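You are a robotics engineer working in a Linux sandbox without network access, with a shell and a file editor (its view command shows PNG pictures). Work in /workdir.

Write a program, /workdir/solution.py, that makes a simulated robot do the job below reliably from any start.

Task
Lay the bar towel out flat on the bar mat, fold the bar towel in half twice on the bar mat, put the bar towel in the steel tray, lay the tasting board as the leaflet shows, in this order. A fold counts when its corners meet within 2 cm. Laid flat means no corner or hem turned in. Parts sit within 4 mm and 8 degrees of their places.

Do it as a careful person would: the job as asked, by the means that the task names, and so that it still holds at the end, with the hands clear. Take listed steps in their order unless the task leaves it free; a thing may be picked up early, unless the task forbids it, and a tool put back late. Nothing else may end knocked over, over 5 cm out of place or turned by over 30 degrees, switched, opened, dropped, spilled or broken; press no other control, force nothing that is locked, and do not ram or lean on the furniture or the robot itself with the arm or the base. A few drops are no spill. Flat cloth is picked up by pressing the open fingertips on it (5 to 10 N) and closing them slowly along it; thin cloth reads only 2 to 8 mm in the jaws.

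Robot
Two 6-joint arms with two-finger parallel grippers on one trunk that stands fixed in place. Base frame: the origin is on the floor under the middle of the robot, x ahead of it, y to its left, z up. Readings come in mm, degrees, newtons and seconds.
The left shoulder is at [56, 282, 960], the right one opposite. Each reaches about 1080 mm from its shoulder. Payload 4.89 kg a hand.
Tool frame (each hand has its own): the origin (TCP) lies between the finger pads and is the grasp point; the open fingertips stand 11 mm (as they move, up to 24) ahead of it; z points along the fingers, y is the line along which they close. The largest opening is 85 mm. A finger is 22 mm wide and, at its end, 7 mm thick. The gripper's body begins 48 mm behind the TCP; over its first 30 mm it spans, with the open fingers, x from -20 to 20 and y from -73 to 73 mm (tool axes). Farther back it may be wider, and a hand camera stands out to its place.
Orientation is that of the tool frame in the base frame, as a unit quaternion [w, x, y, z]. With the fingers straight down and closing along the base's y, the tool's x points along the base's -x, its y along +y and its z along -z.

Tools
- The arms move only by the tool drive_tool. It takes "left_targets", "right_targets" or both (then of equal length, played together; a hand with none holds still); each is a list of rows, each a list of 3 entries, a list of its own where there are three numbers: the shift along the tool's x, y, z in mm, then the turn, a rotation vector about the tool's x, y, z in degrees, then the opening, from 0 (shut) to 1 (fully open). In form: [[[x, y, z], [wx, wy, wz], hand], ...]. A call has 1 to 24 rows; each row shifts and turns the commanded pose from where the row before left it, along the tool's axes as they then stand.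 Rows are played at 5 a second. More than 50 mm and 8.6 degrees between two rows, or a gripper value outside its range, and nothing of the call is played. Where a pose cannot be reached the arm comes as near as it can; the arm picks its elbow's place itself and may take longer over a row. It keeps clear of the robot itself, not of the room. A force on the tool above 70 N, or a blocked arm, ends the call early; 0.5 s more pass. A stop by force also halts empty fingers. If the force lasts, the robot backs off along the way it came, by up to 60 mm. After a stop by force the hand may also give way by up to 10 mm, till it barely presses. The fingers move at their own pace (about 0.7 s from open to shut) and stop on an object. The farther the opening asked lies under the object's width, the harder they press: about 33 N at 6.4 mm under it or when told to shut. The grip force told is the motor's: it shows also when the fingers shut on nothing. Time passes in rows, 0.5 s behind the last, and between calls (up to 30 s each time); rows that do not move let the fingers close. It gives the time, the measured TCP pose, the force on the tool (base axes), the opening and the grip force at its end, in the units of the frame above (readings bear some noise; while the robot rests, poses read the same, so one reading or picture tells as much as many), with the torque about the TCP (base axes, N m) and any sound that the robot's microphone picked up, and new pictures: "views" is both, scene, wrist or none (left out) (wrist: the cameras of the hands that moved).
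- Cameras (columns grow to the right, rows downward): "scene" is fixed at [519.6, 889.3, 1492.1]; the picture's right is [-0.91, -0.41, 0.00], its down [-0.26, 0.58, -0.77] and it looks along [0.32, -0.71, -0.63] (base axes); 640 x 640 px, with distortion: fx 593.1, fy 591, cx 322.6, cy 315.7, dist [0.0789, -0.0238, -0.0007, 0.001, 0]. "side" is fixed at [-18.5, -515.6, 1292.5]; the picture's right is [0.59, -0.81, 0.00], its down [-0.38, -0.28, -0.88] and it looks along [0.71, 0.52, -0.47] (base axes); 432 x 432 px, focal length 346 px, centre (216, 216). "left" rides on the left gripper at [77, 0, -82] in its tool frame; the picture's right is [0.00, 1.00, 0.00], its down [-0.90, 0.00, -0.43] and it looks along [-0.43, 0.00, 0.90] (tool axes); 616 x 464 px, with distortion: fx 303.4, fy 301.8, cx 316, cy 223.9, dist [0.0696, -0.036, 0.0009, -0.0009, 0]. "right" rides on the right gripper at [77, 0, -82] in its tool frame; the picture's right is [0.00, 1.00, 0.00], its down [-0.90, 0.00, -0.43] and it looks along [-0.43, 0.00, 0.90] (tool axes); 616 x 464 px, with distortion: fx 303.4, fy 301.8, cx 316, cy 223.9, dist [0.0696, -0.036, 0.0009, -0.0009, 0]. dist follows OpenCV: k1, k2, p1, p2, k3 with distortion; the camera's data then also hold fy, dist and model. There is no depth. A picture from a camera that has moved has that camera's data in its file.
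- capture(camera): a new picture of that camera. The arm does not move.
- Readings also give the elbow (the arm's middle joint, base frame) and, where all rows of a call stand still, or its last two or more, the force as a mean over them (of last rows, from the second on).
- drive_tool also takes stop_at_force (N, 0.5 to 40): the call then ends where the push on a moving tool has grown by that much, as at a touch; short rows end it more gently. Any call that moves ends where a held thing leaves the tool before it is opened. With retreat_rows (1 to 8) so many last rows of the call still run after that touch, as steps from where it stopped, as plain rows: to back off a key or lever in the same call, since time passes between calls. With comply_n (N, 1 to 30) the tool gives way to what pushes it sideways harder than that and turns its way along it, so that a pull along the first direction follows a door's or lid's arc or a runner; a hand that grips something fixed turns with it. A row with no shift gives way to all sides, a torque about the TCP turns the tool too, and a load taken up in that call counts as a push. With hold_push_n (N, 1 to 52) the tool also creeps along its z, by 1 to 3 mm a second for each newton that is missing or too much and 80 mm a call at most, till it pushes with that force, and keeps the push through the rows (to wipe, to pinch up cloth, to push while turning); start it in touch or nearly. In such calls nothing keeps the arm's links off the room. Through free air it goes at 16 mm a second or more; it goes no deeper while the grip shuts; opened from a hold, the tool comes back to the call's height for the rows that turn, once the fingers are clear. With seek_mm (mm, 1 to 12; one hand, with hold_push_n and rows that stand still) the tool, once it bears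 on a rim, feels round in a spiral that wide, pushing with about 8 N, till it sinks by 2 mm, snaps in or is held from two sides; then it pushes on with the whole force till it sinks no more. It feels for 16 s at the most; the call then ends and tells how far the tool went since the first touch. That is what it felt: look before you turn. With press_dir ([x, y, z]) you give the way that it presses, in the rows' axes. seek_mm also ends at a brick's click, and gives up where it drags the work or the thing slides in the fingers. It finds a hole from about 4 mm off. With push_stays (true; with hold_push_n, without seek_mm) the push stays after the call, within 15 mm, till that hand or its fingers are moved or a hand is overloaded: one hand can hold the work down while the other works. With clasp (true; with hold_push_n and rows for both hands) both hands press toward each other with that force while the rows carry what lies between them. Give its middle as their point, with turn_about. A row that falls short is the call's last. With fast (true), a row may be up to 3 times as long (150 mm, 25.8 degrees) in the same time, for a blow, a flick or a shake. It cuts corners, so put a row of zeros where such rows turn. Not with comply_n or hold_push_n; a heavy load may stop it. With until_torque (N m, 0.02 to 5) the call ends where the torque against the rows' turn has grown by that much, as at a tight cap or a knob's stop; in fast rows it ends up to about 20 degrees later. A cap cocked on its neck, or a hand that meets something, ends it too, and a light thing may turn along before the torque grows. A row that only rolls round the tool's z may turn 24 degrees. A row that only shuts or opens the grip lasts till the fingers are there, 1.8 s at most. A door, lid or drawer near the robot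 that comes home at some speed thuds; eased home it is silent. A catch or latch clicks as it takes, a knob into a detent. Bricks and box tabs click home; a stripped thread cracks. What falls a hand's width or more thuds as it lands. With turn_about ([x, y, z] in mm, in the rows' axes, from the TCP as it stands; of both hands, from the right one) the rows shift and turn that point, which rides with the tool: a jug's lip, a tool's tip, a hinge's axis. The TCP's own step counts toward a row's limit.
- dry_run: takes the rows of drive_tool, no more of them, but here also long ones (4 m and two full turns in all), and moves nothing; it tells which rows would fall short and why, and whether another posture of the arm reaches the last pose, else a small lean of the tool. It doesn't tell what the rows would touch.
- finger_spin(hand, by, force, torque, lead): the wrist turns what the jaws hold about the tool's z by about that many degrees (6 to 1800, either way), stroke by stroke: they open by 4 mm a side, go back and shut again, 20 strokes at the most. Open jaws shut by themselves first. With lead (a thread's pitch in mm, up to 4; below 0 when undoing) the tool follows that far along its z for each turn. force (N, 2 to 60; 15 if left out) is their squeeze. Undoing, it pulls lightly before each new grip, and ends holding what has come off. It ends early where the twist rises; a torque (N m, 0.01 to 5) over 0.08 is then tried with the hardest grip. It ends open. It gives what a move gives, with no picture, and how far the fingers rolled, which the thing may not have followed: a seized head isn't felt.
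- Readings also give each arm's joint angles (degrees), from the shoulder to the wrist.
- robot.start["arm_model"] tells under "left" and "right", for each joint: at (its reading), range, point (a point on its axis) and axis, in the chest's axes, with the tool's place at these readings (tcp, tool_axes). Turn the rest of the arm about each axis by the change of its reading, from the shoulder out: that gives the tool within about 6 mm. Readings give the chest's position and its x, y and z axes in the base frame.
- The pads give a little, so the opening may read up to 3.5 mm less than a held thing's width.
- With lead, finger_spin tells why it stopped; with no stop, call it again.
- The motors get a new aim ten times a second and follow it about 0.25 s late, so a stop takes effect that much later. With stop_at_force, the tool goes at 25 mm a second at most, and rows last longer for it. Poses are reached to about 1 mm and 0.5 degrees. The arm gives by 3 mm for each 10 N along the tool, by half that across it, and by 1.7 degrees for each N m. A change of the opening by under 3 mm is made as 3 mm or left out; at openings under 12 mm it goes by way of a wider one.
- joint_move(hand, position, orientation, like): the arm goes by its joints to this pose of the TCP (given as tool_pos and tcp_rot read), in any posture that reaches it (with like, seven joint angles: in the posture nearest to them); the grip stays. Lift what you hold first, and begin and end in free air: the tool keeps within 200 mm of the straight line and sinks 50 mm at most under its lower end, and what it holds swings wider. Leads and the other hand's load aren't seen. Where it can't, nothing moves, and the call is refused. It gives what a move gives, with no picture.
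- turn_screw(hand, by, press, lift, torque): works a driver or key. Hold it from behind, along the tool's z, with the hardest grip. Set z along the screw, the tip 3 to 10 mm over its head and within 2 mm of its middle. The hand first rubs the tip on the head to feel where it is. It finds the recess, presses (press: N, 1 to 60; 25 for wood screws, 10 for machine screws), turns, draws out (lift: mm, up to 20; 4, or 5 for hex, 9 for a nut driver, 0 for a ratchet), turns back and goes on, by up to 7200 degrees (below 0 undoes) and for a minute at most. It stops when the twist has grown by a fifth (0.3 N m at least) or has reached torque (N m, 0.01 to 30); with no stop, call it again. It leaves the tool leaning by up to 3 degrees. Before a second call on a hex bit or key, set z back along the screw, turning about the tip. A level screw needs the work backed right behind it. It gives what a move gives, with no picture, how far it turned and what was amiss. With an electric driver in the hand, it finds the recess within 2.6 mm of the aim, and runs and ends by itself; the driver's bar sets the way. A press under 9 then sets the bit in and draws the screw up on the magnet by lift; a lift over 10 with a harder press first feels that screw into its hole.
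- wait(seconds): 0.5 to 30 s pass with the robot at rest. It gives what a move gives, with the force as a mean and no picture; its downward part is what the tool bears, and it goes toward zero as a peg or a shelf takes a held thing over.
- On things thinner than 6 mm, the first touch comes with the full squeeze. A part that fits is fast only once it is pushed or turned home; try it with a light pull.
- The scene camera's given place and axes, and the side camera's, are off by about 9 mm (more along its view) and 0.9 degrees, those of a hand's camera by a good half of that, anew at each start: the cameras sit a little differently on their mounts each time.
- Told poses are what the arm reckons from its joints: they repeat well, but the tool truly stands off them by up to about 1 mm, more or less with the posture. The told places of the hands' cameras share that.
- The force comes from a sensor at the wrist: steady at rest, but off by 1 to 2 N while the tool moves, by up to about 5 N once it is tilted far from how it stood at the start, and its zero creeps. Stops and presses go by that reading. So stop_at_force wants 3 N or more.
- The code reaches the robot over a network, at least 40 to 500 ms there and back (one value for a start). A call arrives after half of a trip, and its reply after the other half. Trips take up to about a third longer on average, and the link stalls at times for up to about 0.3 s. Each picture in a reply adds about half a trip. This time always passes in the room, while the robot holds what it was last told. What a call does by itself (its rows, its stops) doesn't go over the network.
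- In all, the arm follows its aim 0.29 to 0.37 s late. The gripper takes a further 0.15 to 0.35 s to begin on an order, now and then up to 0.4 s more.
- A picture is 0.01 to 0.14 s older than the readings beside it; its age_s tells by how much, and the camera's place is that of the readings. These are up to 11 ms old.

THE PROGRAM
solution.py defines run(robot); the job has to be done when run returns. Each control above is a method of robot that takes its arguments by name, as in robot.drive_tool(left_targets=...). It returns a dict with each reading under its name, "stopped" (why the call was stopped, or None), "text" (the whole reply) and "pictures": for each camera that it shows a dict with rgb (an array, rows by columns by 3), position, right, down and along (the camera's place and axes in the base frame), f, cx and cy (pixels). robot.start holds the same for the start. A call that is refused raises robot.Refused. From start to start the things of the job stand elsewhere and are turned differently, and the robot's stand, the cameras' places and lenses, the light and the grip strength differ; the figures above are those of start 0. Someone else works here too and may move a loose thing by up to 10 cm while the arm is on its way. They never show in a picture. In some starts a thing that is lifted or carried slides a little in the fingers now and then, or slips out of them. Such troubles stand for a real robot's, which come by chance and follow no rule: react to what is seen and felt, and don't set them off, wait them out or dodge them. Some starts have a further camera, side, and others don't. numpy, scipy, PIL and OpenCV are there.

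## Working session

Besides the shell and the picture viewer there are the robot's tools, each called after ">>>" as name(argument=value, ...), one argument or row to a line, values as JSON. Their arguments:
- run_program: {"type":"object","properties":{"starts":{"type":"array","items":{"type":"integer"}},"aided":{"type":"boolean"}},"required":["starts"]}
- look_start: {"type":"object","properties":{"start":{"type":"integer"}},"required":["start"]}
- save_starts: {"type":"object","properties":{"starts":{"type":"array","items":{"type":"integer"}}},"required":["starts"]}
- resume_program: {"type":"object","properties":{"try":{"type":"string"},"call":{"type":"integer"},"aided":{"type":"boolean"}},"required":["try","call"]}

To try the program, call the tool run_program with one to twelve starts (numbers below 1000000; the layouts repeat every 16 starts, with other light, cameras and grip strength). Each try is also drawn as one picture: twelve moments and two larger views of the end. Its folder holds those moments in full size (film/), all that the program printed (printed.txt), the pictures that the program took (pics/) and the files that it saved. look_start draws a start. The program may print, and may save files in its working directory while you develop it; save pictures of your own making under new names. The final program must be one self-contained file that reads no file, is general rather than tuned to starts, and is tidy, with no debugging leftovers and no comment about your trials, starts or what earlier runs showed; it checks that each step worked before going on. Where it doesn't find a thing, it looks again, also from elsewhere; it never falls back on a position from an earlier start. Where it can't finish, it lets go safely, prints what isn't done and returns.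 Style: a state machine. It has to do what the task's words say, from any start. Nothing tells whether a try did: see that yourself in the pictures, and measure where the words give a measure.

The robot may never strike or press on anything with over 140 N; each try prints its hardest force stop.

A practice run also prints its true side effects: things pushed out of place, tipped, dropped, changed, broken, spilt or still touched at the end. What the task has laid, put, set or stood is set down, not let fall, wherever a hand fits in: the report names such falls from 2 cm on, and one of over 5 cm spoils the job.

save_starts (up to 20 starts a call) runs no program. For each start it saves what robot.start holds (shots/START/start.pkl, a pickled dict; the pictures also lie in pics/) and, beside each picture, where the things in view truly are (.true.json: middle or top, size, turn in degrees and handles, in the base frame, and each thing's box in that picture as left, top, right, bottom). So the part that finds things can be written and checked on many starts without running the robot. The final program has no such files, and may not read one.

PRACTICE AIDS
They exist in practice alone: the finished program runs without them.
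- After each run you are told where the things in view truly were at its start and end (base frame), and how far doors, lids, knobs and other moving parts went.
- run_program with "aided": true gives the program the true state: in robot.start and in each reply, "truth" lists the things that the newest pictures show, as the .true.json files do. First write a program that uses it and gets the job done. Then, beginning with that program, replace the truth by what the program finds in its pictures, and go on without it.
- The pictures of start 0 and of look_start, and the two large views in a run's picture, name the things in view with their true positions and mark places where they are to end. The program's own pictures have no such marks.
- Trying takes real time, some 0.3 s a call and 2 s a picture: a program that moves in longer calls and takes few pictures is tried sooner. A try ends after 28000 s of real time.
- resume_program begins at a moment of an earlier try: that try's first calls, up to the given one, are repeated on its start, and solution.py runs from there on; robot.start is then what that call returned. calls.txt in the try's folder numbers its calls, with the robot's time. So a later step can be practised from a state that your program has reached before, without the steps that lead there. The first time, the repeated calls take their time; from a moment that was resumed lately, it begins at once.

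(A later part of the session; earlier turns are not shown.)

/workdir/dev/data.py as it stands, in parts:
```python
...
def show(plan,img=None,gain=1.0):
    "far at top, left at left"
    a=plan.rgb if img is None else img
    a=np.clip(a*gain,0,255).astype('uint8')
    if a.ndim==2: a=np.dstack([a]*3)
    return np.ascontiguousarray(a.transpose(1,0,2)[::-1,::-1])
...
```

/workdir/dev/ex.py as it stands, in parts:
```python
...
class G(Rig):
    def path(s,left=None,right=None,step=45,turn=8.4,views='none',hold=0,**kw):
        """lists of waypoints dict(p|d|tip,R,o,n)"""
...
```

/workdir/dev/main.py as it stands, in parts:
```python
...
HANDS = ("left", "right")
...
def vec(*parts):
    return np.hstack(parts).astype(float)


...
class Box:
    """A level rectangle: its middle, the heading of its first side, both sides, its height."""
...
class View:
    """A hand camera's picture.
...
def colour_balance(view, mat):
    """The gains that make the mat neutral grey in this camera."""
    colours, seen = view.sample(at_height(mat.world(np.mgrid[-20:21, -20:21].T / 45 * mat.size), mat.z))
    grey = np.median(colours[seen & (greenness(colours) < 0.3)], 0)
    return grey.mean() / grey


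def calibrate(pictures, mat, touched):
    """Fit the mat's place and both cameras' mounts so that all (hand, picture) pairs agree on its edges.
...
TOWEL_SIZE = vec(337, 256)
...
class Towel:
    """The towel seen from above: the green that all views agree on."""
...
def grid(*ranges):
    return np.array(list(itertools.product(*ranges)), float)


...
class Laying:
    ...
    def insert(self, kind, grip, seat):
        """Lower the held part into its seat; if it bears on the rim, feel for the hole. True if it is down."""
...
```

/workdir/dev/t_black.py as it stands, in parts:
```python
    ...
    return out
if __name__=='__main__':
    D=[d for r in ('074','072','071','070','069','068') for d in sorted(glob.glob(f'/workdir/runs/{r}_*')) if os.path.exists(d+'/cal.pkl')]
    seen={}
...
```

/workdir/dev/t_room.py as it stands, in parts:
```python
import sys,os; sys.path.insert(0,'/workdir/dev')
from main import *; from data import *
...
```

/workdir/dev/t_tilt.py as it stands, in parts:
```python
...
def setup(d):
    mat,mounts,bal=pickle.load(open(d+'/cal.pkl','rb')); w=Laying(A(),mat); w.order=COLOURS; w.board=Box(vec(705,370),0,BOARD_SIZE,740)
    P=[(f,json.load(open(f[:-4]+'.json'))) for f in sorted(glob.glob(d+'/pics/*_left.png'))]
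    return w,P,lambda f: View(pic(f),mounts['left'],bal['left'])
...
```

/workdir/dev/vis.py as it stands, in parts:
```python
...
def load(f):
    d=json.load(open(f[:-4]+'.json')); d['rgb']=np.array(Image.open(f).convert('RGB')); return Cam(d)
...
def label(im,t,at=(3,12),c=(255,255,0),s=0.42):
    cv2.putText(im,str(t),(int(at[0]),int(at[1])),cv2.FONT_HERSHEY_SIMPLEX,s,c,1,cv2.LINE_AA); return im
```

>>> run_program(
  starts=[192,193,194,195,196,197,198,199,200,201,202,203],
)

```text
start 192: the program ran to its end; ended at 984 s after 330 calls; force stops 0; side effects: none; picture: runs/075_start192/film.png
truly, at the start (base frame, mm): bar towel middle [945.0, -341.0, 761.0], its own corners [[885.0, -362.0, 741.0], [950.0, -431.0, 759.0], [985.0, -422.0, 744.0], [872.0, -274.0, 741.0]], 20% lying open; bar mat top [800.0, -10.0, 744.0], turned -90.0 degrees; towel tray top [725.0, -375.0, 744.0], turned -90.0 degrees; yellow taster glass middle [897.0, 330.0, 776.0], turned -69.0 degrees; yellow name block middle [850.0, 413.0, 756.0], turned -92.0 degrees; red taster glass middle [783.0, 565.0, 776.0], turned -75.0 degrees; red name block middle [839.0, 244.0, 756.0], turned -122.0 degrees; black taster glass middle [905.0, 250.0, 776.0], turned -104.0 degrees; black name block middle [809.0, 465.0, 756.0], turned -112.0 degrees; blue taster glass middle [928.0, 400.0, 776.0], turned -86.0 degrees; blue name block middle [807.0, 364.0, 756.0], turned -97.0 degrees; tasting board middle [705.0, 370.0, 755.0], turned -90.0 degrees; steel tray middle [725.0, -375.0, 751.0], turned -90.0 degrees
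truly, at the end (base frame, mm): bar towel middle [736.0, -368.0, 748.0], its own corners [[792.0, -292.0, 752.0], [797.0, -285.0, 745.0], [800.0, -284.0, 746.0], [796.0, -294.0, 752.0]], 27% lying open; bar mat top [800.0, -10.0, 744.0], turned -90.0 degrees; towel tray top [725.0, -375.0, 744.0], turned -90.0 degrees; yellow taster glass middle [722.0, 469.0, 786.0], turned -44.0 degrees; yellow name block middle [668.0, 468.0, 778.0], turned -90.0 degrees; red taster glass middle [723.0, 403.0, 786.0], turned -5.0 degrees; red name block middle [668.0, 402.0, 778.0], turned -89.0 degrees; black taster glass middle [723.0, 338.0, 786.0], turned -34.0 degrees; black name block middle [668.0, 336.0, 778.0], turned -89.0 degrees; blue taster glass middle [723.0, 272.0, 786.0], turned -16.0 degrees; blue name block middle [669.0, 270.0, 778.0], turned -90.0 degrees; tasting board middle [704.0, 370.0, 755.0], turned -90.0 degrees; steel tray middle [725.0, -375.0, 751.0], turned -90.0 degrees
0 s: find the bar mat
29 s: lay the bar towel flat on the bar mat
523 s: fold the bar towel in half
550 s: fold the bar towel in half again
591 s: put the bar towel in the steel tray
675 s: find the tasting board and read the leaflet
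686 s: seat the taster glasses
809 s: seat the name blocks
The job is done.

start 193: the program ran to its end; ended at 678 s after 238 calls; force stops 0; side effects: none; picture: runs/075_start193/film.png
truly, at the start (base frame, mm): bar towel middle [945.0, -341.0, 761.0], its own corners [[885.0, -362.0, 741.0], [950.0, -431.0, 759.0], [985.0, -422.0, 744.0], [872.0, -274.0, 741.0]], 20% lying open; bar mat top [800.0, -10.0, 744.0], turned -90.0 degrees; towel tray top [725.0, -375.0, 744.0], turned -90.0 degrees; yellow taster glass middle [930.0, 329.0, 776.0], turned -81.0 degrees; yellow name block middle [849.0, 390.0, 756.0], turned -112.0 degrees; red taster glass middle [944.0, 486.0, 776.0], turned -79.0 degrees; red name block middle [800.0, 247.0, 756.0], turned -99.0 degrees; black taster glass middle [954.0, 247.0, 776.0], turned -100.0 degrees; black name block middle [843.0, 460.0, 756.0], turned -49.0 degrees; blue taster glass middle [951.0, 413.0, 776.0], turned -109.0 degrees; blue name block middle [820.0, 312.0, 756.0], turned -109.0 degrees; steel tray middle [725.0, -375.0, 751.0], turned -90.0 degrees
truly, at the end (base frame, mm): bar towel middle [731.0, -367.0, 748.0], its own corners [[799.0, -284.0, 746.0], [791.0, -293.0, 749.0], [788.0, -293.0, 751.0], [796.0, -290.0, 745.0]], 28% lying open; bar mat top [800.0, -10.0, 744.0], turned -90.0 degrees; towel tray top [725.0, -375.0, 744.0], turned -90.0 degrees; yellow taster glass middle [720.0, 467.0, 786.0], turned 34.0 degrees; yellow name block middle [665.0, 466.0, 778.0], turned -90.0 degrees; red taster glass middle [721.0, 402.0, 786.0], turned 37.0 degrees; red name block middle [667.0, 400.0, 778.0], turned -90.0 degrees; black taster glass middle [721.0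, 335.0, 786.0], turned -29.0 degrees; black name block middle [667.0, 335.0, 778.0], turned -89.0 degrees; blue taster glass middle [722.0, 270.0, 786.0], turned -38.0 degrees; blue name block middle [668.0, 268.0, 778.0], turned -89.0 degrees; tasting board middle [703.0, 368.0, 755.0], turned -89.0 degrees; steel tray middle [725.0, -375.0, 751.0], turned -90.0 degrees
0 s: find the bar mat
30 s: lay the bar towel flat on the bar mat
231 s: fold the bar towel in half
266 s: fold the bar towel in half again
298 s: put the bar towel in the steel tray
375 s: find the tasting board and read the leaflet
384 s: seat the taster glasses
531 s: seat the name blocks
The job is done.

start 194: the program ran to its end; ended at 2562 s after 807 calls; force stops 9, the hardest at 70 N; side effects: none; picture: runs/075_start194/film.png
truly, at the start (base frame, mm): bar towel middle [945.0, -341.0, 761.0], its own corners [[885.0, -362.0, 741.0], [950.0, -431.0, 759.0], [985.0, -422.0, 744.0], [872.0, -274.0, 741.0]], 20% lying open; bar mat top [800.0, -10.0, 744.0], turned -90.0 degrees; towel tray top [725.0, -375.0, 744.0], turned -90.0 degrees; yellow taster glass middle [902.0, 350.0, 776.0], turned -88.0 degrees; yellow name block middle [817.0, 400.0, 756.0], turned -75.0 degrees; red taster glass middle [800.0, 558.0, 776.0], turned -74.0 degrees; red name block middle [821.0, 246.0, 756.0], turned -89.0 degrees; black taster glass middle [891.0, 227.0, 776.0], turned -83.0 degrees; black name block middle [826.0, 482.0, 756.0], turned -92.0 degrees; blue taster glass middle [891.0, 470.0, 776.0], turned -103.0 degrees; blue name block middle [794.0, 323.0, 756.0], turned -101.0 degrees; tasting board middle [705.0, 370.0, 755.0], turned -90.0 degrees;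 steel tray middle [725.0, -375.0, 751.0], turned -90.0 degrees
truly, at the end (base frame, mm): bar towel middle [582.0, 117.0, 600.0], its own corners [[617.0, 92.0, 745.0], [602.0, 150.0, 658.0], [604.0, 135.0, 401.0], [582.0, 65.0, 501.0]], 10% lying open; bar mat top [800.0, -10.0, 744.0], turned -90.0 degrees; towel tray top [725.0, -375.0, 744.0], turned -90.0 degrees; yellow taster glass middle [902.0, 350.0, 776.0], turned -88.0 degrees; yellow name block middle [817.0, 400.0, 756.0], turned -75.0 degrees; red taster glass middle [800.0, 558.0, 776.0], turned -74.0 degrees; red name block middle [821.0, 246.0, 756.0], turned -89.0 degrees; black taster glass middle [891.0, 227.0, 776.0], turned -83.0 degrees; black name block middle [826.0, 482.0, 756.0], turned -92.0 degrees; blue taster glass middle [891.0, 470.0, 776.0], turned -103.0 degrees; blue name block middle [794.0, 323.0, 756.0], turned -101.0 degrees; steel tray middle [725.0, -375.0, 751.0], turned -90.0 degrees; tasting board middle [705.0, 370.0, 755.0], turned -90.0 degrees
0 s: find the bar mat
30 s: lay the bar towel flat on the bar mat
516 s: fold the bar towel in half
551 s: lay the bar towel flat on the bar mat
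Stopped: the bar towel was not found. Not done: lay the bar towel flat on the bar mat; fold the bar towel in half; fold the bar towel in half again; put the bar towel in the steel tray; find the tasting board and read the leaflet; seat the taster glasses; seat the name blocks

start 195: the program ran to its end; ended at 704 s after 246 calls; force stops 0; side effects: none; picture: runs/075_start195/film.png
truly, at the start (base frame, mm): bar towel middle [945.0, -341.0, 761.0], its own corners [[885.0, -362.0, 741.0], [950.0, -431.0, 759.0], [985.0, -422.0, 744.0], [872.0, -274.0, 741.0]], 20% lying open; bar mat top [800.0, -10.0, 744.0], turned -90.0 degrees; towel tray top [725.0, -375.0, 744.0], turned -90.0 degrees; yellow taster glass middle [871.0, 341.0, 776.0], turned -93.0 degrees; yellow name block middle [929.0, 344.0, 756.0], turned -120.0 degrees; red taster glass middle [891.0, 544.0, 776.0], turned -57.0 degrees; red name block middle [821.0, 230.0, 756.0], turned -93.0 degrees; black taster glass middle [873.0, 248.0, 776.0], turned -84.0 degrees; black name block middle [822.0, 449.0, 756.0], turned -70.0 degrees; blue taster glass middle [908.0, 436.0, 776.0], turned -66.0 degrees; blue name block middle [804.0, 319.0, 756.0], turned -119.0 degrees; tasting board middle [705.0, 370.0, 755.0], turned -90.0 degrees; steel tray middle [725.0, -375.0, 751.0], turned -90.0 degrees
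truly, at the end (base frame, mm): bar towel middle [732.0, -366.0, 748.0], its own corners [[795.0, -285.0, 746.0], [793.0, -289.0, 748.0], [792.0, -288.0, 754.0], [790.0, -288.0, 745.0]], 27% lying open; bar mat top [800.0, -10.0, 744.0], turned -90.0 degrees; towel tray top [725.0, -375.0, 744.0], turned -90.0 degrees; yellow taster glass middle [724.0, 470.0, 786.0], turned -25.0 degrees; yellow name block middle [669.0, 468.0, 778.0], turned -90.0 degrees; red taster glass middle [723.0, 404.0, 786.0], turned 13.0 degrees; red name block middle [668.0, 404.0, 778.0], turned -90.0 degrees; black taster glass middle [723.0, 338.0, 786.0], turned -14.0 degrees; black name block middle [668.0, 337.0, 778.0], turned -90.0 degrees; blue taster glass middle [723.0, 272.0, 786.0], turned 5.0 degrees; blue name block middle [668.0, 270.0, 778.0], turned -90.0 degrees; tasting board middle [705.0, 370.0, 755.0], turned -90.0 degrees; steel tray middle [725.0, -375.0, 751.0], turned -90.0 degrees; leaflet middle [1081.0, 288.0, 873.0], turned -90.0 degrees
0 s: find the bar mat
29 s: lay the bar towel flat on the bar mat
277 s: fold the bar towel in half
307 s: fold the bar towel in half again
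338 s: put the bar towel in the steel tray
419 s: find the tasting board and read the leaflet
429 s: seat the taster glasses
569 s: seat the name blocks
The job is done.

start 196: the program ran to its end; ended at 731 s after 261 calls; force stops 0; side effects: none; picture: runs/075_start196/film.png
truly, at the start (base frame, mm): bar towel middle [945.0, -341.0, 761.0], its own corners [[885.0, -362.0, 741.0], [950.0, -431.0, 759.0], [985.0, -422.0, 744.0], [872.0, -274.0, 741.0]], 20% lying open; bar mat top [800.0, -10.0, 744.0], turned -90.0 degrees; towel tray top [725.0, -375.0, 744.0], turned -90.0 degrees; yellow taster glass middle [920.0, 331.0, 776.0], turned -107.0 degrees; yellow name block middle [828.0, 399.0, 756.0], turned -109.0 degrees; red taster glass middle [842.0, 567.0, 776.0], turned -74.0 degrees; red name block middle [860.0, 258.0, 756.0], turned -106.0 degrees; black taster glass middle [928.0, 248.0, 776.0], turned -95.0 degrees; black name block middle [842.0, 496.0, 756.0], turned -120.0 degrees; blue taster glass middle [892.0, 417.0, 776.0], turned -96.0 degrees; blue name block middle [795.0, 243.0, 756.0], turned -109.0 degrees; steel tray middle [725.0, -375.0, 751.0], turned -90.0 degrees; tasting board middle [705.0, 370.0, 755.0], turned -90.0 degrees
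truly, at the end (base frame, mm): bar towel middle [732.0, -366.0, 748.0], its own corners [[796.0, -285.0, 749.0], [798.0, -288.0, 749.0], [793.0, -290.0, 751.0], [789.0, -286.0, 745.0]], 27% lying open; bar mat top [800.0, -10.0, 744.0], turned -90.0 degrees; towel tray top [725.0, -375.0, 744.0], turned -90.0 degrees; yellow taster glass middle [724.0, 469.0, 786.0], turned -35.0 degrees; yellow name block middle [669.0, 470.0, 778.0], turned -89.0 degrees; red taster glass middle [724.0, 404.0, 786.0], turned -4.0 degrees; red name block middle [669.0, 403.0, 778.0], turned -90.0 degrees; black taster glass middle [724.0, 338.0, 786.0], turned 5.0 degrees; black name block middle [668.0, 337.0, 778.0], turned -90.0 degrees; blue taster glass middle [724.0, 272.0, 786.0], turned -26.0 degrees; blue name block middle [669.0, 271.0, 778.0], turned -90.0 degrees; tasting board middle [705.0, 370.0, 755.0], turned -90.0 degrees; steel tray middle [725.0, -375.0, 751.0], turned -90.0 degrees; leaflet middle [1080.0, 300.0, 873.0], turned -87.0 degrees
0 s: find the bar mat
27 s: lay the bar towel flat on the bar mat
309 s: fold the bar towel in half
336 s: fold the bar towel in half again
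368 s: put the bar towel in the steel tray
449 s: find the tasting board and read the leaflet
459 s: seat the taster glasses
610 s: seat the name blocks
The job is done.

start 197: the program ran to its end; ended at 1702 s after 521 calls; force stops 0; side effects: none; picture: runs/075_start197/film.png
truly, at the start (base frame, mm): bar towel middle [945.0, -341.0, 761.0], its own corners [[885.0, -362.0, 741.0], [950.0, -431.0, 759.0], [985.0, -422.0, 744.0], [872.0, -274.0, 741.0]], 20% lying open; bar mat top [800.0, -10.0, 744.0], turned -90.0 degrees; towel tray top [725.0, -375.0, 744.0], turned -90.0 degrees; yellow taster glass middle [938.0, 353.0, 776.0], turned -81.0 degrees; yellow name block middle [875.0, 358.0, 756.0], turned -107.0 degrees; red taster glass middle [959.0, 512.0, 776.0], turned -91.0 degrees; red name block middle [800.0, 259.0, 756.0], turned -108.0 degrees; black taster glass middle [905.0, 234.0, 776.0], turned -62.0 degrees; black name block middle [796.0, 512.0, 756.0], turned -62.0 degrees; blue taster glass middle [920.0, 436.0, 776.0], turned -113.0 degrees; blue name block middle [805.0, 371.0, 756.0], turned -108.0 degrees; steel tray middle [725.0, -375.0, 751.0], turned -90.0 degrees
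truly, at the end (base frame, mm): bar towel middle [732.0, -365.0, 748.0], its own corners [[790.0, -288.0, 757.0], [789.0, -283.0, 745.0], [794.0, -283.0, 746.0], [795.0, -286.0, 749.0]], 27% lying open; bar mat top [800.0, -10.0, 744.0], turned -90.0 degrees; towel tray top [725.0, -375.0, 744.0], turned -90.0 degrees; yellow taster glass middle [724.0, 470.0, 786.0], turned 22.0 degrees; yellow name block middle [670.0, 469.0, 778.0], turned -90.0 degrees; red taster glass middle [724.0, 404.0, 786.0], turned -36.0 degrees; red name block middle [669.0, 403.0, 778.0], turned -90.0 degrees; black taster glass middle [723.0, 337.0, 786.0], turned 8.0 degrees; black name block middle [669.0, 337.0, 778.0], turned -90.0 degrees; blue taster glass middle [724.0, 271.0, 786.0], turned -43.0 degrees; blue name block middle [669.0, 271.0, 778.0], turned -90.0 degrees; tasting board middle [705.0, 370.0, 755.0], turned -90.0 degrees; steel tray middle [725.0, -375.0, 751.0], turned -90.0 degrees
0 s: find the bar mat
35 s: lay the bar towel flat on the bar mat
211 s: fold the bar towel in half
239 s: fold the bar towel in half again
272 s: put the bar towel in the steel tray
355 s: lay the bar towel flat on the bar mat
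1277 s: fold the bar towel in half
1305 s: fold the bar towel in half again
1345 s: put the bar towel in the steel tray
1427 s: find the tasting board and read the leaflet
1438 s: seat the taster glasses
1569 s: seat the name blocks
The job is done.

start 198: the program ran to its end; ended at 707 s after 264 calls; force stops 0; side effects: none; picture: runs/075_start198/film.png
truly, at the start (base frame, mm): bar towel middle [945.0, -341.0, 761.0], its own corners [[885.0, -362.0, 741.0], [950.0, -431.0, 759.0], [985.0, -422.0, 744.0], [872.0, -274.0, 741.0]], 20% lying open; bar mat top [800.0, -10.0, 744.0], turned -90.0 degrees; towel tray top [725.0, -375.0, 744.0], turned -90.0 degrees; yellow taster glass middle [934.0, 344.0, 776.0], turned -85.0 degrees; yellow name block middle [861.0, 363.0, 756.0], turned -108.0 degrees; red taster glass middle [905.0, 523.0, 776.0], turned -56.0 degrees; red name block middle [848.0, 233.0, 756.0], turned -87.0 degrees; black taster glass middle [923.0, 246.0, 776.0], turned -122.0 degrees; black name block middle [822.0, 529.0, 756.0], turned -113.0 degrees; blue taster glass middle [883.0, 443.0, 776.0], turned -100.0 degrees; blue name block middle [808.0, 378.0, 756.0], turned -90.0 degrees; tasting board middle [705.0, 370.0, 755.0], turned -90.0 degrees; steel tray middle [725.0, -375.0, 751.0], turned -90.0 degrees
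truly, at the end (base frame, mm): bar towel middle [731.0, -368.0, 748.0], its own corners [[793.0, -286.0, 747.0], [790.0, -294.0, 749.0], [783.0, -290.0, 754.0], [796.0, -286.0, 745.0]], 27% lying open; bar mat top [800.0, -10.0, 744.0], turned -90.0 degrees; towel tray top [724.0, -375.0, 744.0], turned -90.0 degrees; yellow taster glass middle [723.0, 470.0, 786.0], turned -15.0 degrees; yellow name block middle [668.0, 469.0, 778.0], turned -90.0 degrees; red taster glass middle [723.0, 404.0, 786.0], turned -16.0 degrees; red name block middle [669.0, 404.0, 778.0], turned -89.0 degrees; black taster glass middle [723.0, 337.0, 786.0], turned -52.0 degrees; black name block middle [668.0, 336.0, 778.0], turned -90.0 degrees; blue taster glass middle [723.0, 272.0, 786.0], turned -29.0 degrees; blue name block middle [669.0, 271.0, 778.0], turned -90.0 degrees; tasting board middle [705.0, 370.0, 755.0], turned -90.0 degrees; steel tray middle [724.0, -375.0, 751.0], turned -90.0 degrees
0 s: find the bar mat
26 s: lay the bar towel flat on the bar mat
298 s: fold the bar towel in half
324 s: fold the bar towel in half again
358 s: put the bar towel in the steel tray
430 s: find the tasting board and read the leaflet
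440 s: seat the taster glasses
553 s: seat the name blocks
The job is done.

start 199: the program ran to its end; ended at 3032 s after 887 calls; force stops 0; side effects: none; picture: runs/075_start199/film.png
truly, at the start (base frame, mm): bar towel middle [945.0, -341.0, 761.0], its own corners [[885.0, -362.0, 741.0], [950.0, -431.0, 759.0], [985.0, -422.0, 744.0], [872.0, -274.0, 741.0]], 20% lying open; bar mat top [800.0, -10.0, 744.0], turned -90.0 degrees; towel tray top [725.0, -375.0, 744.0], turned -90.0 degrees; yellow taster glass middle [915.0, 321.0, 776.0], turned -89.0 degrees; yellow name block middle [801.0, 424.0, 756.0], turned -74.0 degrees; red taster glass middle [868.0, 527.0, 776.0], turned -96.0 degrees; red name block middle [838.0, 231.0, 756.0], turned -115.0 degrees; black taster glass middle [898.0, 225.0, 776.0], turned -99.0 degrees; black name block middle [796.0, 486.0, 756.0], turned -89.0 degrees; blue taster glass middle [878.0, 392.0, 776.0], turned -120.0 degrees; blue name block middle [837.0, 306.0, 756.0], turned -76.0 degrees; tasting board middle [705.0, 370.0, 755.0], turned -90.0 degrees; steel tray middle [725.0, -375.0, 751.0], turned -90.0 degrees
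truly, at the end (base frame, mm): bar towel middle [804.0, -29.0, 747.0], its own corners [[908.0, -184.0, 745.0], [675.0, -184.0, 748.0], [693.0, 147.0, 750.0], [923.0, 117.0, 755.0]], 90% lying open; bar mat top [800.0, -10.0, 744.0], turned -90.0 degrees; towel tray top [725.0, -375.0, 744.0], turned -90.0 degrees; yellow taster glass middle [915.0, 321.0, 776.0], turned -89.0 degrees; yellow name block middle [801.0, 424.0, 756.0], turned -74.0 degrees; red taster glass middle [868.0, 527.0, 776.0], turned -96.0 degrees; red name block middle [838.0, 231.0, 756.0], turned -115.0 degrees; black taster glass middle [898.0, 225.0, 776.0], turned -99.0 degrees; black name block middle [796.0, 486.0, 756.0], turned -89.0 degrees; blue taster glass middle [878.0, 392.0, 776.0], turned -120.0 degrees; blue name block middle [837.0, 306.0, 756.0], turned -76.0 degrees; leaflet middle [1102.0, 191.0, 873.0], turned -78.0 degrees; wheat beer can middle [1145.0, -182.0, 797.0], turned -88.0 degrees; wheat beer can middle [1145.0, -100.0, 797.0], turned -105.0 degrees; amber beer can middle [1145.0, -264.0, 797.0], turned -71.0 degrees; amber beer can middle [1145.0, -346.0, 797.0], turned -105.0 degrees
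0 s: find the bar mat
31 s: lay the bar towel flat on the bar mat
447 s: fold the bar towel in half
477 s: lay the bar towel flat on the bar mat
904 s: fold the bar towel in half
936 s: lay the bar towel flat on the bar mat
1442 s: fold the bar towel in half
1472 s: fold the bar towel in half again
1508 s: lay the bar towel flat on the bar mat
1720 s: fold the bar towel in half
1748 s: fold the bar towel in half again
1788 s: lay the bar towel flat on the bar mat
2200 s: fold the bar towel in half
2231 s: fold the bar towel in half again
2266 s: lay the bar towel flat on the bar mat
2567 s: fold the bar towel in half
2598 s: lay the bar towel flat on the bar mat
Stopped: the bar towel would not lie flat. Not done: lay the bar towel flat on the bar mat; fold the bar towel in half; fold the bar towel in half again; put the bar towel in the steel tray; find the tasting board and read the leaflet; seat the taster glasses; seat the name blocks

start 200: the program ran to its end; ended at 2027 s after 667 calls; force stops 0; side effects: none; picture: runs/075_start200/film.png
truly, at the start (base frame, mm): bar towel middle [945.0, -341.0, 761.0], its own corners [[885.0, -362.0, 741.0], [950.0, -431.0, 759.0], [985.0, -422.0, 744.0], [872.0, -274.0, 741.0]], 20% lying open; bar mat top [800.0, -10.0, 744.0], turned -90.0 degrees; towel tray top [725.0, -375.0, 744.0], turned -90.0 degrees; yellow taster glass middle [902.0, 334.0, 776.0], turned -111.0 degrees; yellow name block middle [793.0, 395.0, 756.0], turned -84.0 degrees; red taster glass middle [935.0, 518.0, 776.0], turned -68.0 degrees; red name block middle [787.0, 236.0, 756.0], turned -101.0 degrees; black taster glass middle [944.0, 226.0, 776.0], turned -124.0 degrees; black name block middle [898.0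, 432.0, 756.0], turned -110.0 degrees; blue taster glass middle [967.0, 418.0, 776.0], turned -104.0 degrees; blue name block middle [838.0, 288.0, 756.0], turned -87.0 degrees; steel tray middle [725.0, -375.0, 751.0], turned -90.0 degrees
truly, at the end (base frame, mm): bar towel middle [734.0, -366.0, 748.0], its own corners [[788.0, -291.0, 761.0], [796.0, -285.0, 745.0], [795.0, -289.0, 760.0], [791.0, -291.0, 758.0]], 27% lying open; bar mat top [800.0, -10.0, 744.0], turned -90.0 degrees; towel tray top [725.0, -375.0, 744.0], turned -90.0 degrees; yellow taster glass middle [724.0, 469.0, 786.0], turned -40.0 degrees; yellow name block middle [669.0, 470.0, 778.0], turned -90.0 degrees; red taster glass middle [724.0, 404.0, 786.0], turned 1.0 degrees; red name block middle [670.0, 403.0, 778.0], turned -90.0 degrees; black taster glass middle [724.0, 338.0, 786.0], turned -55.0 degrees; black name block middle [669.0, 337.0, 778.0], turned -90.0 degrees; blue taster glass middle [724.0, 270.0, 786.0], turned -33.0 degrees; blue name block middle [669.0, 271.0, 778.0], turned -90.0 degrees; tasting board middle [705.0, 370.0, 755.0], turned -90.0 degrees; steel tray middle [725.0, -375.0, 751.0], turned -90.0 degrees
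0 s: find the bar mat
29 s: lay the bar towel flat on the bar mat
207 s: fold the bar towel in half
234 s: lay the bar towel flat on the bar mat
945 s: fold the bar towel in half
976 s: fold the bar towel in half again
1008 s: lay the bar towel flat on the bar mat
1306 s: fold the bar towel in half
1331 s: fold the bar towel in half again
1370 s: lay the bar towel flat on the bar mat
1614 s: fold the bar towel in half
1649 s: fold the bar towel in half again
1688 s: put the bar towel in the steel tray
1776 s: find the tasting board and read the leaflet
1784 s: seat the taster glasses
1913 s: seat the name blocks
The job is done.

start 201: the program ran to its end; ended at 1687 s after 565 calls; force stops 0; side effects: none; picture: runs/075_start201/film.png
truly, at the start (base frame, mm): bar towel middle [945.0, -341.0, 761.0], its own corners [[885.0, -362.0, 741.0], [950.0, -431.0, 759.0], [985.0, -422.0, 744.0], [872.0, -274.0, 741.0]], 20% lying open; bar mat top [800.0, -10.0, 744.0], turned -90.0 degrees; towel tray top [725.0, -375.0, 744.0], turned -90.0 degrees; yellow taster glass middle [965.0, 345.0, 776.0], turned -90.0 degrees; yellow name block middle [889.0, 340.0, 756.0], turned -70.0 degrees; red taster glass middle [944.0, 523.0, 776.0], turned -81.0 degrees; red name block middle [803.0, 252.0, 756.0], turned -75.0 degrees; black taster glass middle [879.0, 237.0, 776.0], turned -52.0 degrees; black name block middle [890.0, 406.0, 756.0], turned -126.0 degrees; blue taster glass middle [970.0, 414.0, 776.0], turned -100.0 degrees; blue name block middle [818.0, 314.0, 756.0], turned -124.0 degrees; tasting board middle [705.0, 370.0, 755.0], turned -90.0 degrees; steel tray middle [725.0, -375.0, 751.0], turned -90.0 degrees
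truly, at the end (base frame, mm): bar towel middle [731.0, -368.0, 748.0], its own corners [[782.0, -283.0, 759.0], [781.0, -283.0, 748.0], [779.0, -285.0, 749.0], [787.0, -289.0, 748.0]], 26% lying open; bar mat top [800.0, -10.0, 744.0], turned -90.0 degrees; towel tray top [725.0, -375.0, 744.0], turned -90.0 degrees; yellow taster glass middle [723.0, 470.0, 786.0], turned -65.0 degrees; yellow name block middle [669.0, 469.0, 778.0], turned -90.0 degrees; red taster glass middle [723.0, 404.0, 786.0], turned -11.0 degrees; red name block middle [669.0, 404.0, 778.0], turned -90.0 degrees; black taster glass middle [722.0, 336.0, 786.0], turned 25.0 degrees; black name block middle [668.0, 338.0, 778.0], turned -90.0 degrees; blue taster glass middle [723.0, 272.0, 786.0], turned -30.0 degrees; blue name block middle [669.0, 271.0, 778.0], turned -90.0 degrees; tasting board middle [705.0, 370.0, 755.0], turned -90.0 degrees; steel tray middle [725.0, -375.0, 751.0], turned -90.0 degrees
0 s: find the bar mat
28 s: lay the bar towel flat on the bar mat
1271 s: fold the bar towel in half
1308 s: fold the bar towel in half again
1339 s: put the bar towel in the steel tray
1415 s: find the tasting board and read the leaflet
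1424 s: seat the taster glasses
1564 s: seat the name blocks
The job is done.

start 202: the program ran to its end; ended at 777 s after 257 calls; force stops 0; side effects: none; picture: runs/075_start202/film.png
truly, at the start (base frame, mm): bar towel middle [945.0, -341.0, 761.0], its own corners [[885.0, -362.0, 741.0], [950.0, -431.0, 759.0], [985.0, -422.0, 744.0], [872.0, -274.0, 741.0]], 20% lying open; bar mat top [800.0, -10.0, 744.0], turned -90.0 degrees; towel tray top [725.0, -375.0, 744.0], turned -90.0 degrees; yellow taster glass middle [900.0, 346.0, 776.0], turned -101.0 degrees; yellow name block middle [801.0, 421.0, 756.0], turned -84.0 degrees; red taster glass middle [908.0, 506.0, 776.0], turned -63.0 degrees; red name block middle [789.0, 228.0, 756.0], turned -92.0 degrees; black taster glass middle [902.0, 275.0, 776.0], turned -85.0 degrees; black name block middle [835.0, 509.0, 756.0], turned -66.0 degrees; blue taster glass middle [881.0, 413.0, 776.0], turned -88.0 degrees; blue name block middle [801.0, 350.0, 756.0], turned -64.0 degrees; steel tray middle [725.0, -375.0, 751.0], turned -90.0 degrees
truly, at the end (base frame, mm): bar towel middle [732.0, -367.0, 748.0], its own corners [[792.0, -290.0, 751.0], [793.0, -286.0, 746.0], [795.0, -285.0, 748.0], [796.0, -291.0, 749.0]], 27% lying open; bar mat top [800.0, -10.0, 744.0], turned -90.0 degrees; towel tray top [725.0, -375.0, 744.0], turned -90.0 degrees; yellow taster glass middle [724.0, 470.0, 786.0], turned 13.0 degrees; yellow name block middle [669.0, 470.0, 778.0], turned -91.0 degrees; red taster glass middle [724.0, 404.0, 786.0], turned 6.0 degrees; red name block middle [668.0, 404.0, 778.0], turned -90.0 degrees; black taster glass middle [723.0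, 336.0, 786.0], turned -15.0 degrees; black name block middle [668.0, 338.0, 778.0], turned -90.0 degrees; blue taster glass middle [723.0, 272.0, 786.0], turned -18.0 degrees; blue name block middle [668.0, 272.0, 778.0], turned -90.0 degrees; tasting board middle [705.0, 370.0, 755.0], turned -90.0 degrees; steel tray middle [725.0, -375.0, 751.0], turned -90.0 degrees; leaflet middle [1085.0, 371.0, 873.0], turned -84.0 degrees
0 s: find the bar mat
34 s: lay the bar towel flat on the bar mat
321 s: fold the bar towel in half
350 s: fold the bar towel in half again
383 s: put the bar towel in the steel tray
470 s: find the tasting board and read the leaflet
480 s: seat the taster glasses
632 s: seat the name blocks
The job is done.

start 203: the program ran to its end; ended at 1192 s after 369 calls; force stops 0; side effects: none; picture: runs/075_start203/film.png
truly, at the start (base frame, mm): bar towel middle [945.0, -341.0, 761.0], its own corners [[885.0, -362.0, 741.0], [950.0, -431.0, 759.0], [985.0, -422.0, 744.0], [872.0, -274.0, 741.0]], 20% lying open; bar mat top [800.0, -10.0, 744.0], turned -90.0 degrees; towel tray top [725.0, -375.0, 744.0], turned -90.0 degrees; yellow taster glass middle [890.0, 323.0, 776.0], turned -86.0 degrees; yellow name block middle [952.0, 323.0, 756.0], turned -68.0 degrees; red taster glass middle [838.0, 567.0, 776.0], turned -100.0 degrees; red name block middle [809.0, 259.0, 756.0], turned -129.0 degrees; black taster glass middle [875.0, 251.0, 776.0], turned -87.0 degrees; black name block middle [826.0, 446.0, 756.0], turned -64.0 degrees; blue taster glass middle [918.0, 409.0, 776.0], turned -62.0 degrees; blue name block middle [930.0, 240.0, 756.0], turned -91.0 degrees; steel tray middle [725.0,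 -375.0, 751.0], turned -90.0 degrees
truly, at the end (base frame, mm): bar towel middle [734.0, -366.0, 749.0], its own corners [[796.0, -287.0, 747.0], [791.0, -284.0, 754.0], [791.0, -286.0, 755.0], [789.0, -286.0, 745.0]], 26% lying open; bar mat top [800.0, -10.0, 744.0], turned -90.0 degrees; towel tray top [724.0, -375.0, 744.0], turned -90.0 degrees; yellow taster glass middle [724.0, 470.0, 786.0], turned -18.0 degrees; yellow name block middle [669.0, 471.0, 778.0], turned -90.0 degrees; red taster glass middle [724.0, 404.0, 786.0], turned -31.0 degrees; red name block middle [669.0, 404.0, 778.0], turned -90.0 degrees; black taster glass middle [724.0, 339.0, 786.0], turned -17.0 degrees; black name block middle [670.0, 337.0, 778.0], turned -91.0 degrees; blue taster glass middle [724.0, 273.0, 786.0], turned 7.0 degrees; blue name block middle [668.0, 273.0, 778.0], turned -90.0 degrees; tasting board middle [705.0, 371.0, 755.0], turned -90.0 degrees; steel tray middle [724.0, -375.0, 751.0], turned -90.0 degrees; leaflet middle [1086.0, 383.0, 873.0], turned -89.0 degrees
0 s: find the bar mat
32 s: lay the bar towel flat on the bar mat
722 s: fold the bar towel in half
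761 s: fold the bar towel in half again
797 s: put the bar towel in the steel tray
874 s: find the tasting board and read the leaflet
885 s: seat the taster glasses
1048 s: seat the name blocks
The job is done.
```

```bash
cd /workdir; ls runs/075_start194 runs/075_start194/film; head -5 runs/075_start194/calls.txt | cut -c1-300; grep -n -i "force\|stop" runs/075_start194/calls.txt | grep -v "stop_at_force" | head -20 | cut -c1-250; ls runs/075_start194/pics | wc -l; ls runs/075_start199/pics | wc -l; cat dev/data.py
```

```text
runs/075_start194:
calls.txt
film
film.png
pics
printed.txt
solution.py

runs/075_start194/film:
00_0s.png
01_54s.png
02_144s.png
03_240s.png
04_374s.png
05_577s.png
06_889s.png
07_1103s.png
08_1361s.png
09_1678s.png
10_2295s.png
11_2562s.png
1 1.9 s drive_tool
2 3.7 s drive_tool
3 6.8 s drive_tool
4 11.3 s drive_tool
5 14.9 s drive_tool
380
392
import json,glob,pickle,numpy as np
from PIL import Image
from vis import grid,label
np.set_printoptions(precision=1,suppress=True,linewidth=170)
def pic(f):
    d=json.load(open(f[:-4]+'.json')); d['rgb']=np.array(Image.open(f).convert('RGB')); return d
def pics(d,h): return [pic(f) for f in sorted(glob.glob(f'{d}/pics/*_{h}.png'))]
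def runs(n): return sorted(glob.glob(f'/workdir/runs/{n}_*'),key=lambda d:int(d.split('start')[-1]))
def show(plan,img=None,gain=1.0):
    "far at top, left at left"
    a=plan.rgb if img is None else img
    a=np.clip(a*gain,0,255).astype('uint8')
    if a.ndim==2: a=np.dstack([a]*3)
    return np.ascontiguousarray(a.transpose(1,0,2)[::-1,::-1])
def px(plan,p):
    c=(np.asarray(p)[:2]-plan.origin)/plan.step; H,W=plan.rgb.shape[:2]
    return (int(round(H-1-c[1])),int(round(W-1-c[0])))
```

View /workdir/runs/075_start194/film.png

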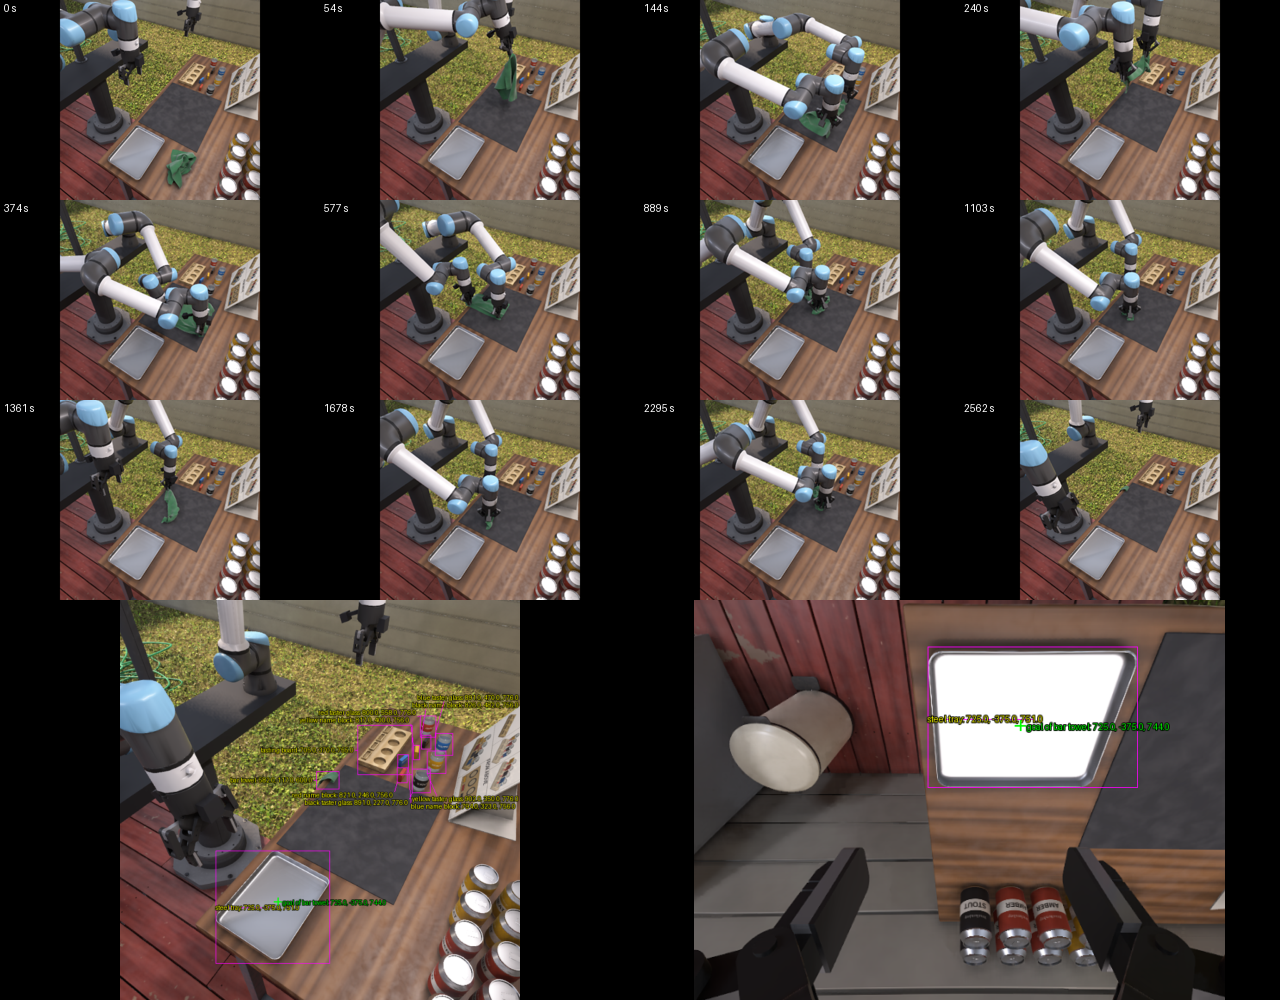

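```bash
cd /workdir && cat runs/075_start194/pics/$(ls runs/075_start194/pics | grep json | sed -n 30p) | cut -c1-600; echo; ls runs/075_start194/pics | head -40 | tr '\n' ' '; grep -c . runs/075_start194/calls.txt; awk '{print $4}' runs/075_start194/calls.txt | sort | uniq -c; grep -v "drive_tool$\|capture$" runs/075_start194/calls.txt | head; cat dev/vis.py; cat dev/full.py
```

```text
{"position": [643.1, -152.1, 1219.5], "right": [0.0028, 1.0, 0.0001], "down": [0.9032, -0.0026, 0.4291], "along": [0.4291, -0.001, -0.9032], "f": 303.4, "cx": 316.0, "cy": 223.9, "fy": 301.8, "dist": [0.0696, -0.036, 0.0009, -0.0009, 0], "model": "radial", "age_s": 0.103}

000_left.json 000_left.png 000_right.json 000_right.png 000_scene.json 000_scene.png 000_side.json 000_side.png 001_left.json 001_left.png 001_right.json 001_right.png 002_left.json 002_left.png 002_right.json 002_right.png 003_left.json 003_left.png 003_right.json 003_right.png 005_left.json 005_left.png 005_right.json 005_right.png 017_left.json 017_left.png 017_right.json 017_right.png 020_right.json 020_right.png 021_right.json 021_right.png 033_left.json 033_left.png 033_right.json 033_right.png 050_left.json 050_left.png 050_right.json 050_right.png 807
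    807 drive_tool
import json, math, numpy as np, cv2
from PIL import Image
class Cam:
    def __init__(s,pic):
        s.rgb=np.asarray(pic['rgb']); s.p=np.array(pic['position'],float)
        s.A=np.array([pic['right'],pic['down'],pic['along']],float)
        s.K=np.array([[pic['f'],0,pic['cx']],[0,pic.get('fy',pic['f']),pic['cy']],[0,0,1.]]); s.dist=np.array(pic.get('dist',[0]*5),float)
    def project(s,P):
        P=np.asarray(P,float); q=(P-s.p)@s.A.T; z=np.maximum(q[...,2],1e-3); x=q[...,0]/z; y=q[...,1]/z
        r2=np.minimum(x*x+y*y,2.2); k1,k2,p1,p2,k3=s.dist; k=1+r2*(k1+r2*(k2+r2*k3))
        xd=x*k+2*p1*x*y+p2*(r2+2*x*x); yd=y*k+p1*(r2+2*y*y)+2*p2*x*y
        return np.stack([s.K[0,0]*xd+s.K[0,2],s.K[1,1]*yd+s.K[1,2]],-1)
    def rays(s,uv):
        uv=np.asarray(uv,float); n=cv2.undistortPointsIter(uv.reshape(-1,1,2),s.K,s.dist,None,None,(3,20,1e-6)).reshape(-1,2)
        return (np.c_[n,np.ones(len(n))]@s.A).reshape(*uv.shape[:-1],3)
    def on_plane(s,uv,z):
        d=s.rays(uv); return s.p+d*((z-s.p[2])/d[...,2])[...,None]
    def top(s,x0,x1,y0,y1,z=745,mm=1.0,img=None):
        """picture from above: rows run from far (x1) to near, columns from left (y1) to right"""
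        X,Y=np.meshgrid(np.arange(x1,x0,-mm),np.arange(y1,y0,-mm),indexing='ij')
        uv=s.project(np.stack([X,Y,np.full(X.shape,float(z))],-1)).astype('float32')
        return cv2.remap(s.rgb if img is None else img,uv[...,0],uv[...,1],cv2.INTER_CUBIC if img is None else cv2.INTER_LINEAR)
def load(f):
    d=json.load(open(f[:-4]+'.json')); d['rgb']=np.array(Image.open(f).convert('RGB')); return Cam(d)
def grid(ims,cols,out='/workdir/view/m.png',scale=1):
    w=max(i.shape[1] for i in ims); h=max(i.shape[0] for i in ims); rows=-(-len(ims)//cols)
    M=np.zeros((h*rows,w*min(cols,len(ims)),3),'uint8')
    for k,i in enumerate(ims):
        if i.ndim==2: i=np.dstack([i]*3)
        M[(k//cols)*h:(k//cols)*h+i.shape[0],(k%cols)*w:(k%cols)*w+i.shape[1]]=i
    if scale!=1: M=cv2.resize(M,None,fx=scale,fy=scale,interpolation=cv2.INTER_AREA if scale<1 else cv2.INTER_CUBIC)
    Image.fromarray(M).save(out)
def label(im,t,at=(3,12),c=(255,255,0),s=0.42):
    cv2.putText(im,str(t),(int(at[0]),int(at[1])),cv2.FONT_HERSHEY_SIMPLEX,s,c,1,cv2.LINE_AA); return im
from harness import *
def pairs(spy):
    c=np.array(spy.truth['bar towel']['own_corners'])
    return min((round(max(length((c[0]-c[k])[:2]),length(np.subtract(*[c[j] for j in (1,2,3) if j!=k])[:2]))) for k in (1,2,3)))
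def full(robot,cap=3000,board=True,drops=False,setup=None):
    spy=begin(robot); job=Job(spy); rnd=random.Random(START); cur=[None]; puts=[0]
    def tr(n):
        o=spy.truth.get(n); return o and (o['centre'],o['yaw'],o['tilt'])
    def sn(t):
        if isinstance(t,str):
            if t not in ('hover','lying'): spy.capture(camera='left')
            log('  ',t,tr(cur[0]),'tip',job.arms.tip('left').round(1).tolist()); return
        if t is None: log('   at',spy.n,spy.towel()); return
        tray=t.plan.rgb.shape[0]<600
        if job.state is not State.FLATTEN: pickle.dump((job.state.name,t.outline,spy.truth['bar towel']),open(f'outline{N[0]:02d}.pkl','wb'))
        snap(spy,t,job.state.name if job.state is not State.FLATTEN else '',crop=(725,-375) if tray else (780,-10))
        if job.state is State.FIRST_FOLD: log('SPREAD',pairs(spy))
        elif job.state is not State.FLATTEN: log('SPREAD',spread(spy),spread3(spy))
        if time.time()-T0>cap and job.state is State.FLATTEN: raise Trouble('time')
    main.snapshot=sn
    def hook():
        pickle.dump((job.cloth.mat,job.arms.mounts,job.arms.balance),open('cal.pkl','wb')); log('edge',job.cloth.table_edge)
        w=job.laying; sight=w.sight; put=w.put; arms=job.arms
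        dr={rnd.randrange(1,5),rnd.randrange(6,10)} if drops else set()
        def sight2(part,others):
            cur[0]=f'{part.colour} {part.kind.name}'; v=sight(part,others); log('   true',cur[0],tr(cur[0])); return v
        def put2(part,grip,wary):
            puts[0]+=1
            if time.time()-T0>cap+1500: raise Trouble('time')
            if puts[0] not in dr: return put(part,grip,wary)
            f=rnd.uniform(0,1); tip=arms.tip('left')+(0,0,90); goal=grip.at(vec(w.seat(part.kind,part.colour)[:2],w.table+CLEAR,part.kind.yaw))
            w.move(To(tip),To(tip+f*(goal.tip-tip),gap=60)); w.move(To(gap=85),To(rows=6),look=True); log('DROPPED',round(f,2),tr(cur[0])); w.release(65); return False
        w.sight=sight2; w.put=put2
        if setup: setup(job,spy,rnd)
    try:
        job.step(); hook()
        while job.state is not State.DONE:
            log('STATE',job.state.name,f't{spy.t:.0f} #{spy.n} real{time.time()-T0:.0f}')
            if job.state is State.LEAFLET and not board: break
            job.step()
    except Trouble as e: log('TROUBLE',e)
    except Exception: log(traceback.format_exc())
    job.clear_hands()
    for n in spy.truth:
        if board and ('glass' in n or 'block' in n or 'board' in n or 'tray' in n): log('FINAL',n,tr(n) if 'centre' in spy.truth[n] else spy.truth[n])
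    log('END',spy.t,round(time.time()-T0))
```

```bash
cd /workdir && cat > dev/tops.py <<'E'
"top views that an unaided run saw, rebuilt from its pictures"
import sys,os; sys.path.insert(0,'/workdir/dev')
import main
from main import *; from data import *
def cal(d):
    f=d+'/cal.pkl'
    if not os.path.exists(f):
        P=[(h,pic(g)) for h in HANDS for g in sorted(glob.glob(f'{d}/pics/*_{h}.png'))[1:5]]
        mounts,mat,mis=calibrate(P,Box(vec(800,-10),0,vec(370,430),744),True)
        bal={h:colour_balance(View(p,mounts[h]),mat) for h,p in (P[0],P[4])}
        pickle.dump((mat,mounts,bal),open(f,'wb'))
    return pickle.load(open(f,'rb'))
def sees(d):
    "(call, views) at the lookout"
    mat,mounts,bal=cal(d); out=[]
    for f in sorted(glob.glob(d+'/pics/*_left.png')):
        g=f.replace('_left','_right')
        if not os.path.exists(g): continue
        p=json.load(open(f[:-4]+'.json'))['position']
        if abs(p[0]-643)<8 and abs(p[2]-1219)<8: out.append((int(os.path.basename(f).split('_')[0]),f,g))
    return out
def towel(d,e,up=1):
    mat,mounts,bal=cal(d)
    return Towel([View(pic(f),mounts[h],bal[h]) for h,f in zip(HANDS,e[1:])],mat.middle,(300,520),mat.z+up)
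def tile(t,title,s=0.4):
    im=show(t.plan,gain=1.5)
    if t.found:
        for c in t.corners:
            if c.clean>0.02: q=px(t.plan,c.tip); label(im,f'{c.clean*100:.0f}',(q[0]-15,q[1]-6),(255,255,255),0.9)
    q=px(t.plan,(785,-10)); im=np.ascontiguousarray(im[max(q[1]-225,0):q[1]+225,max(q[0]-250,0):q[0]+250])
    return label(cv2.resize(im,None,fx=s,fy=s,interpolation=cv2.INTER_AREA),title,(3,12),s=0.42)
if __name__=='__main__':
    d=f'/workdir/runs/{sys.argv[1]}_start{sys.argv[2]}'; T={int(l.split()[0]):float(l.split()[1]) for l in open(d+'/calls.txt')}
    S=sees(d); a,b=(int(sys.argv[3]),int(sys.argv[4])) if len(sys.argv)>4 else (0,999); s=float(sys.argv[5]) if len(sys.argv)>5 else 0.4
    ims=[]
    for k,e in list(enumerate(S))[a:b]:
        t=towel(d,e); ims.append(tile(t,f"{k} #{e[0]} {t.area/TOWEL_SIZE.prod()*100 if t.found else 0:.0f}%",s))
    grid(ims,int(4/s),out=f'/workdir/view/t{sys.argv[2]}.png'); print(len(S))
E
(python3 dev/tops.py 075 194 & python3 dev/tops.py 075 199; wait)
```

```text
77
89
```

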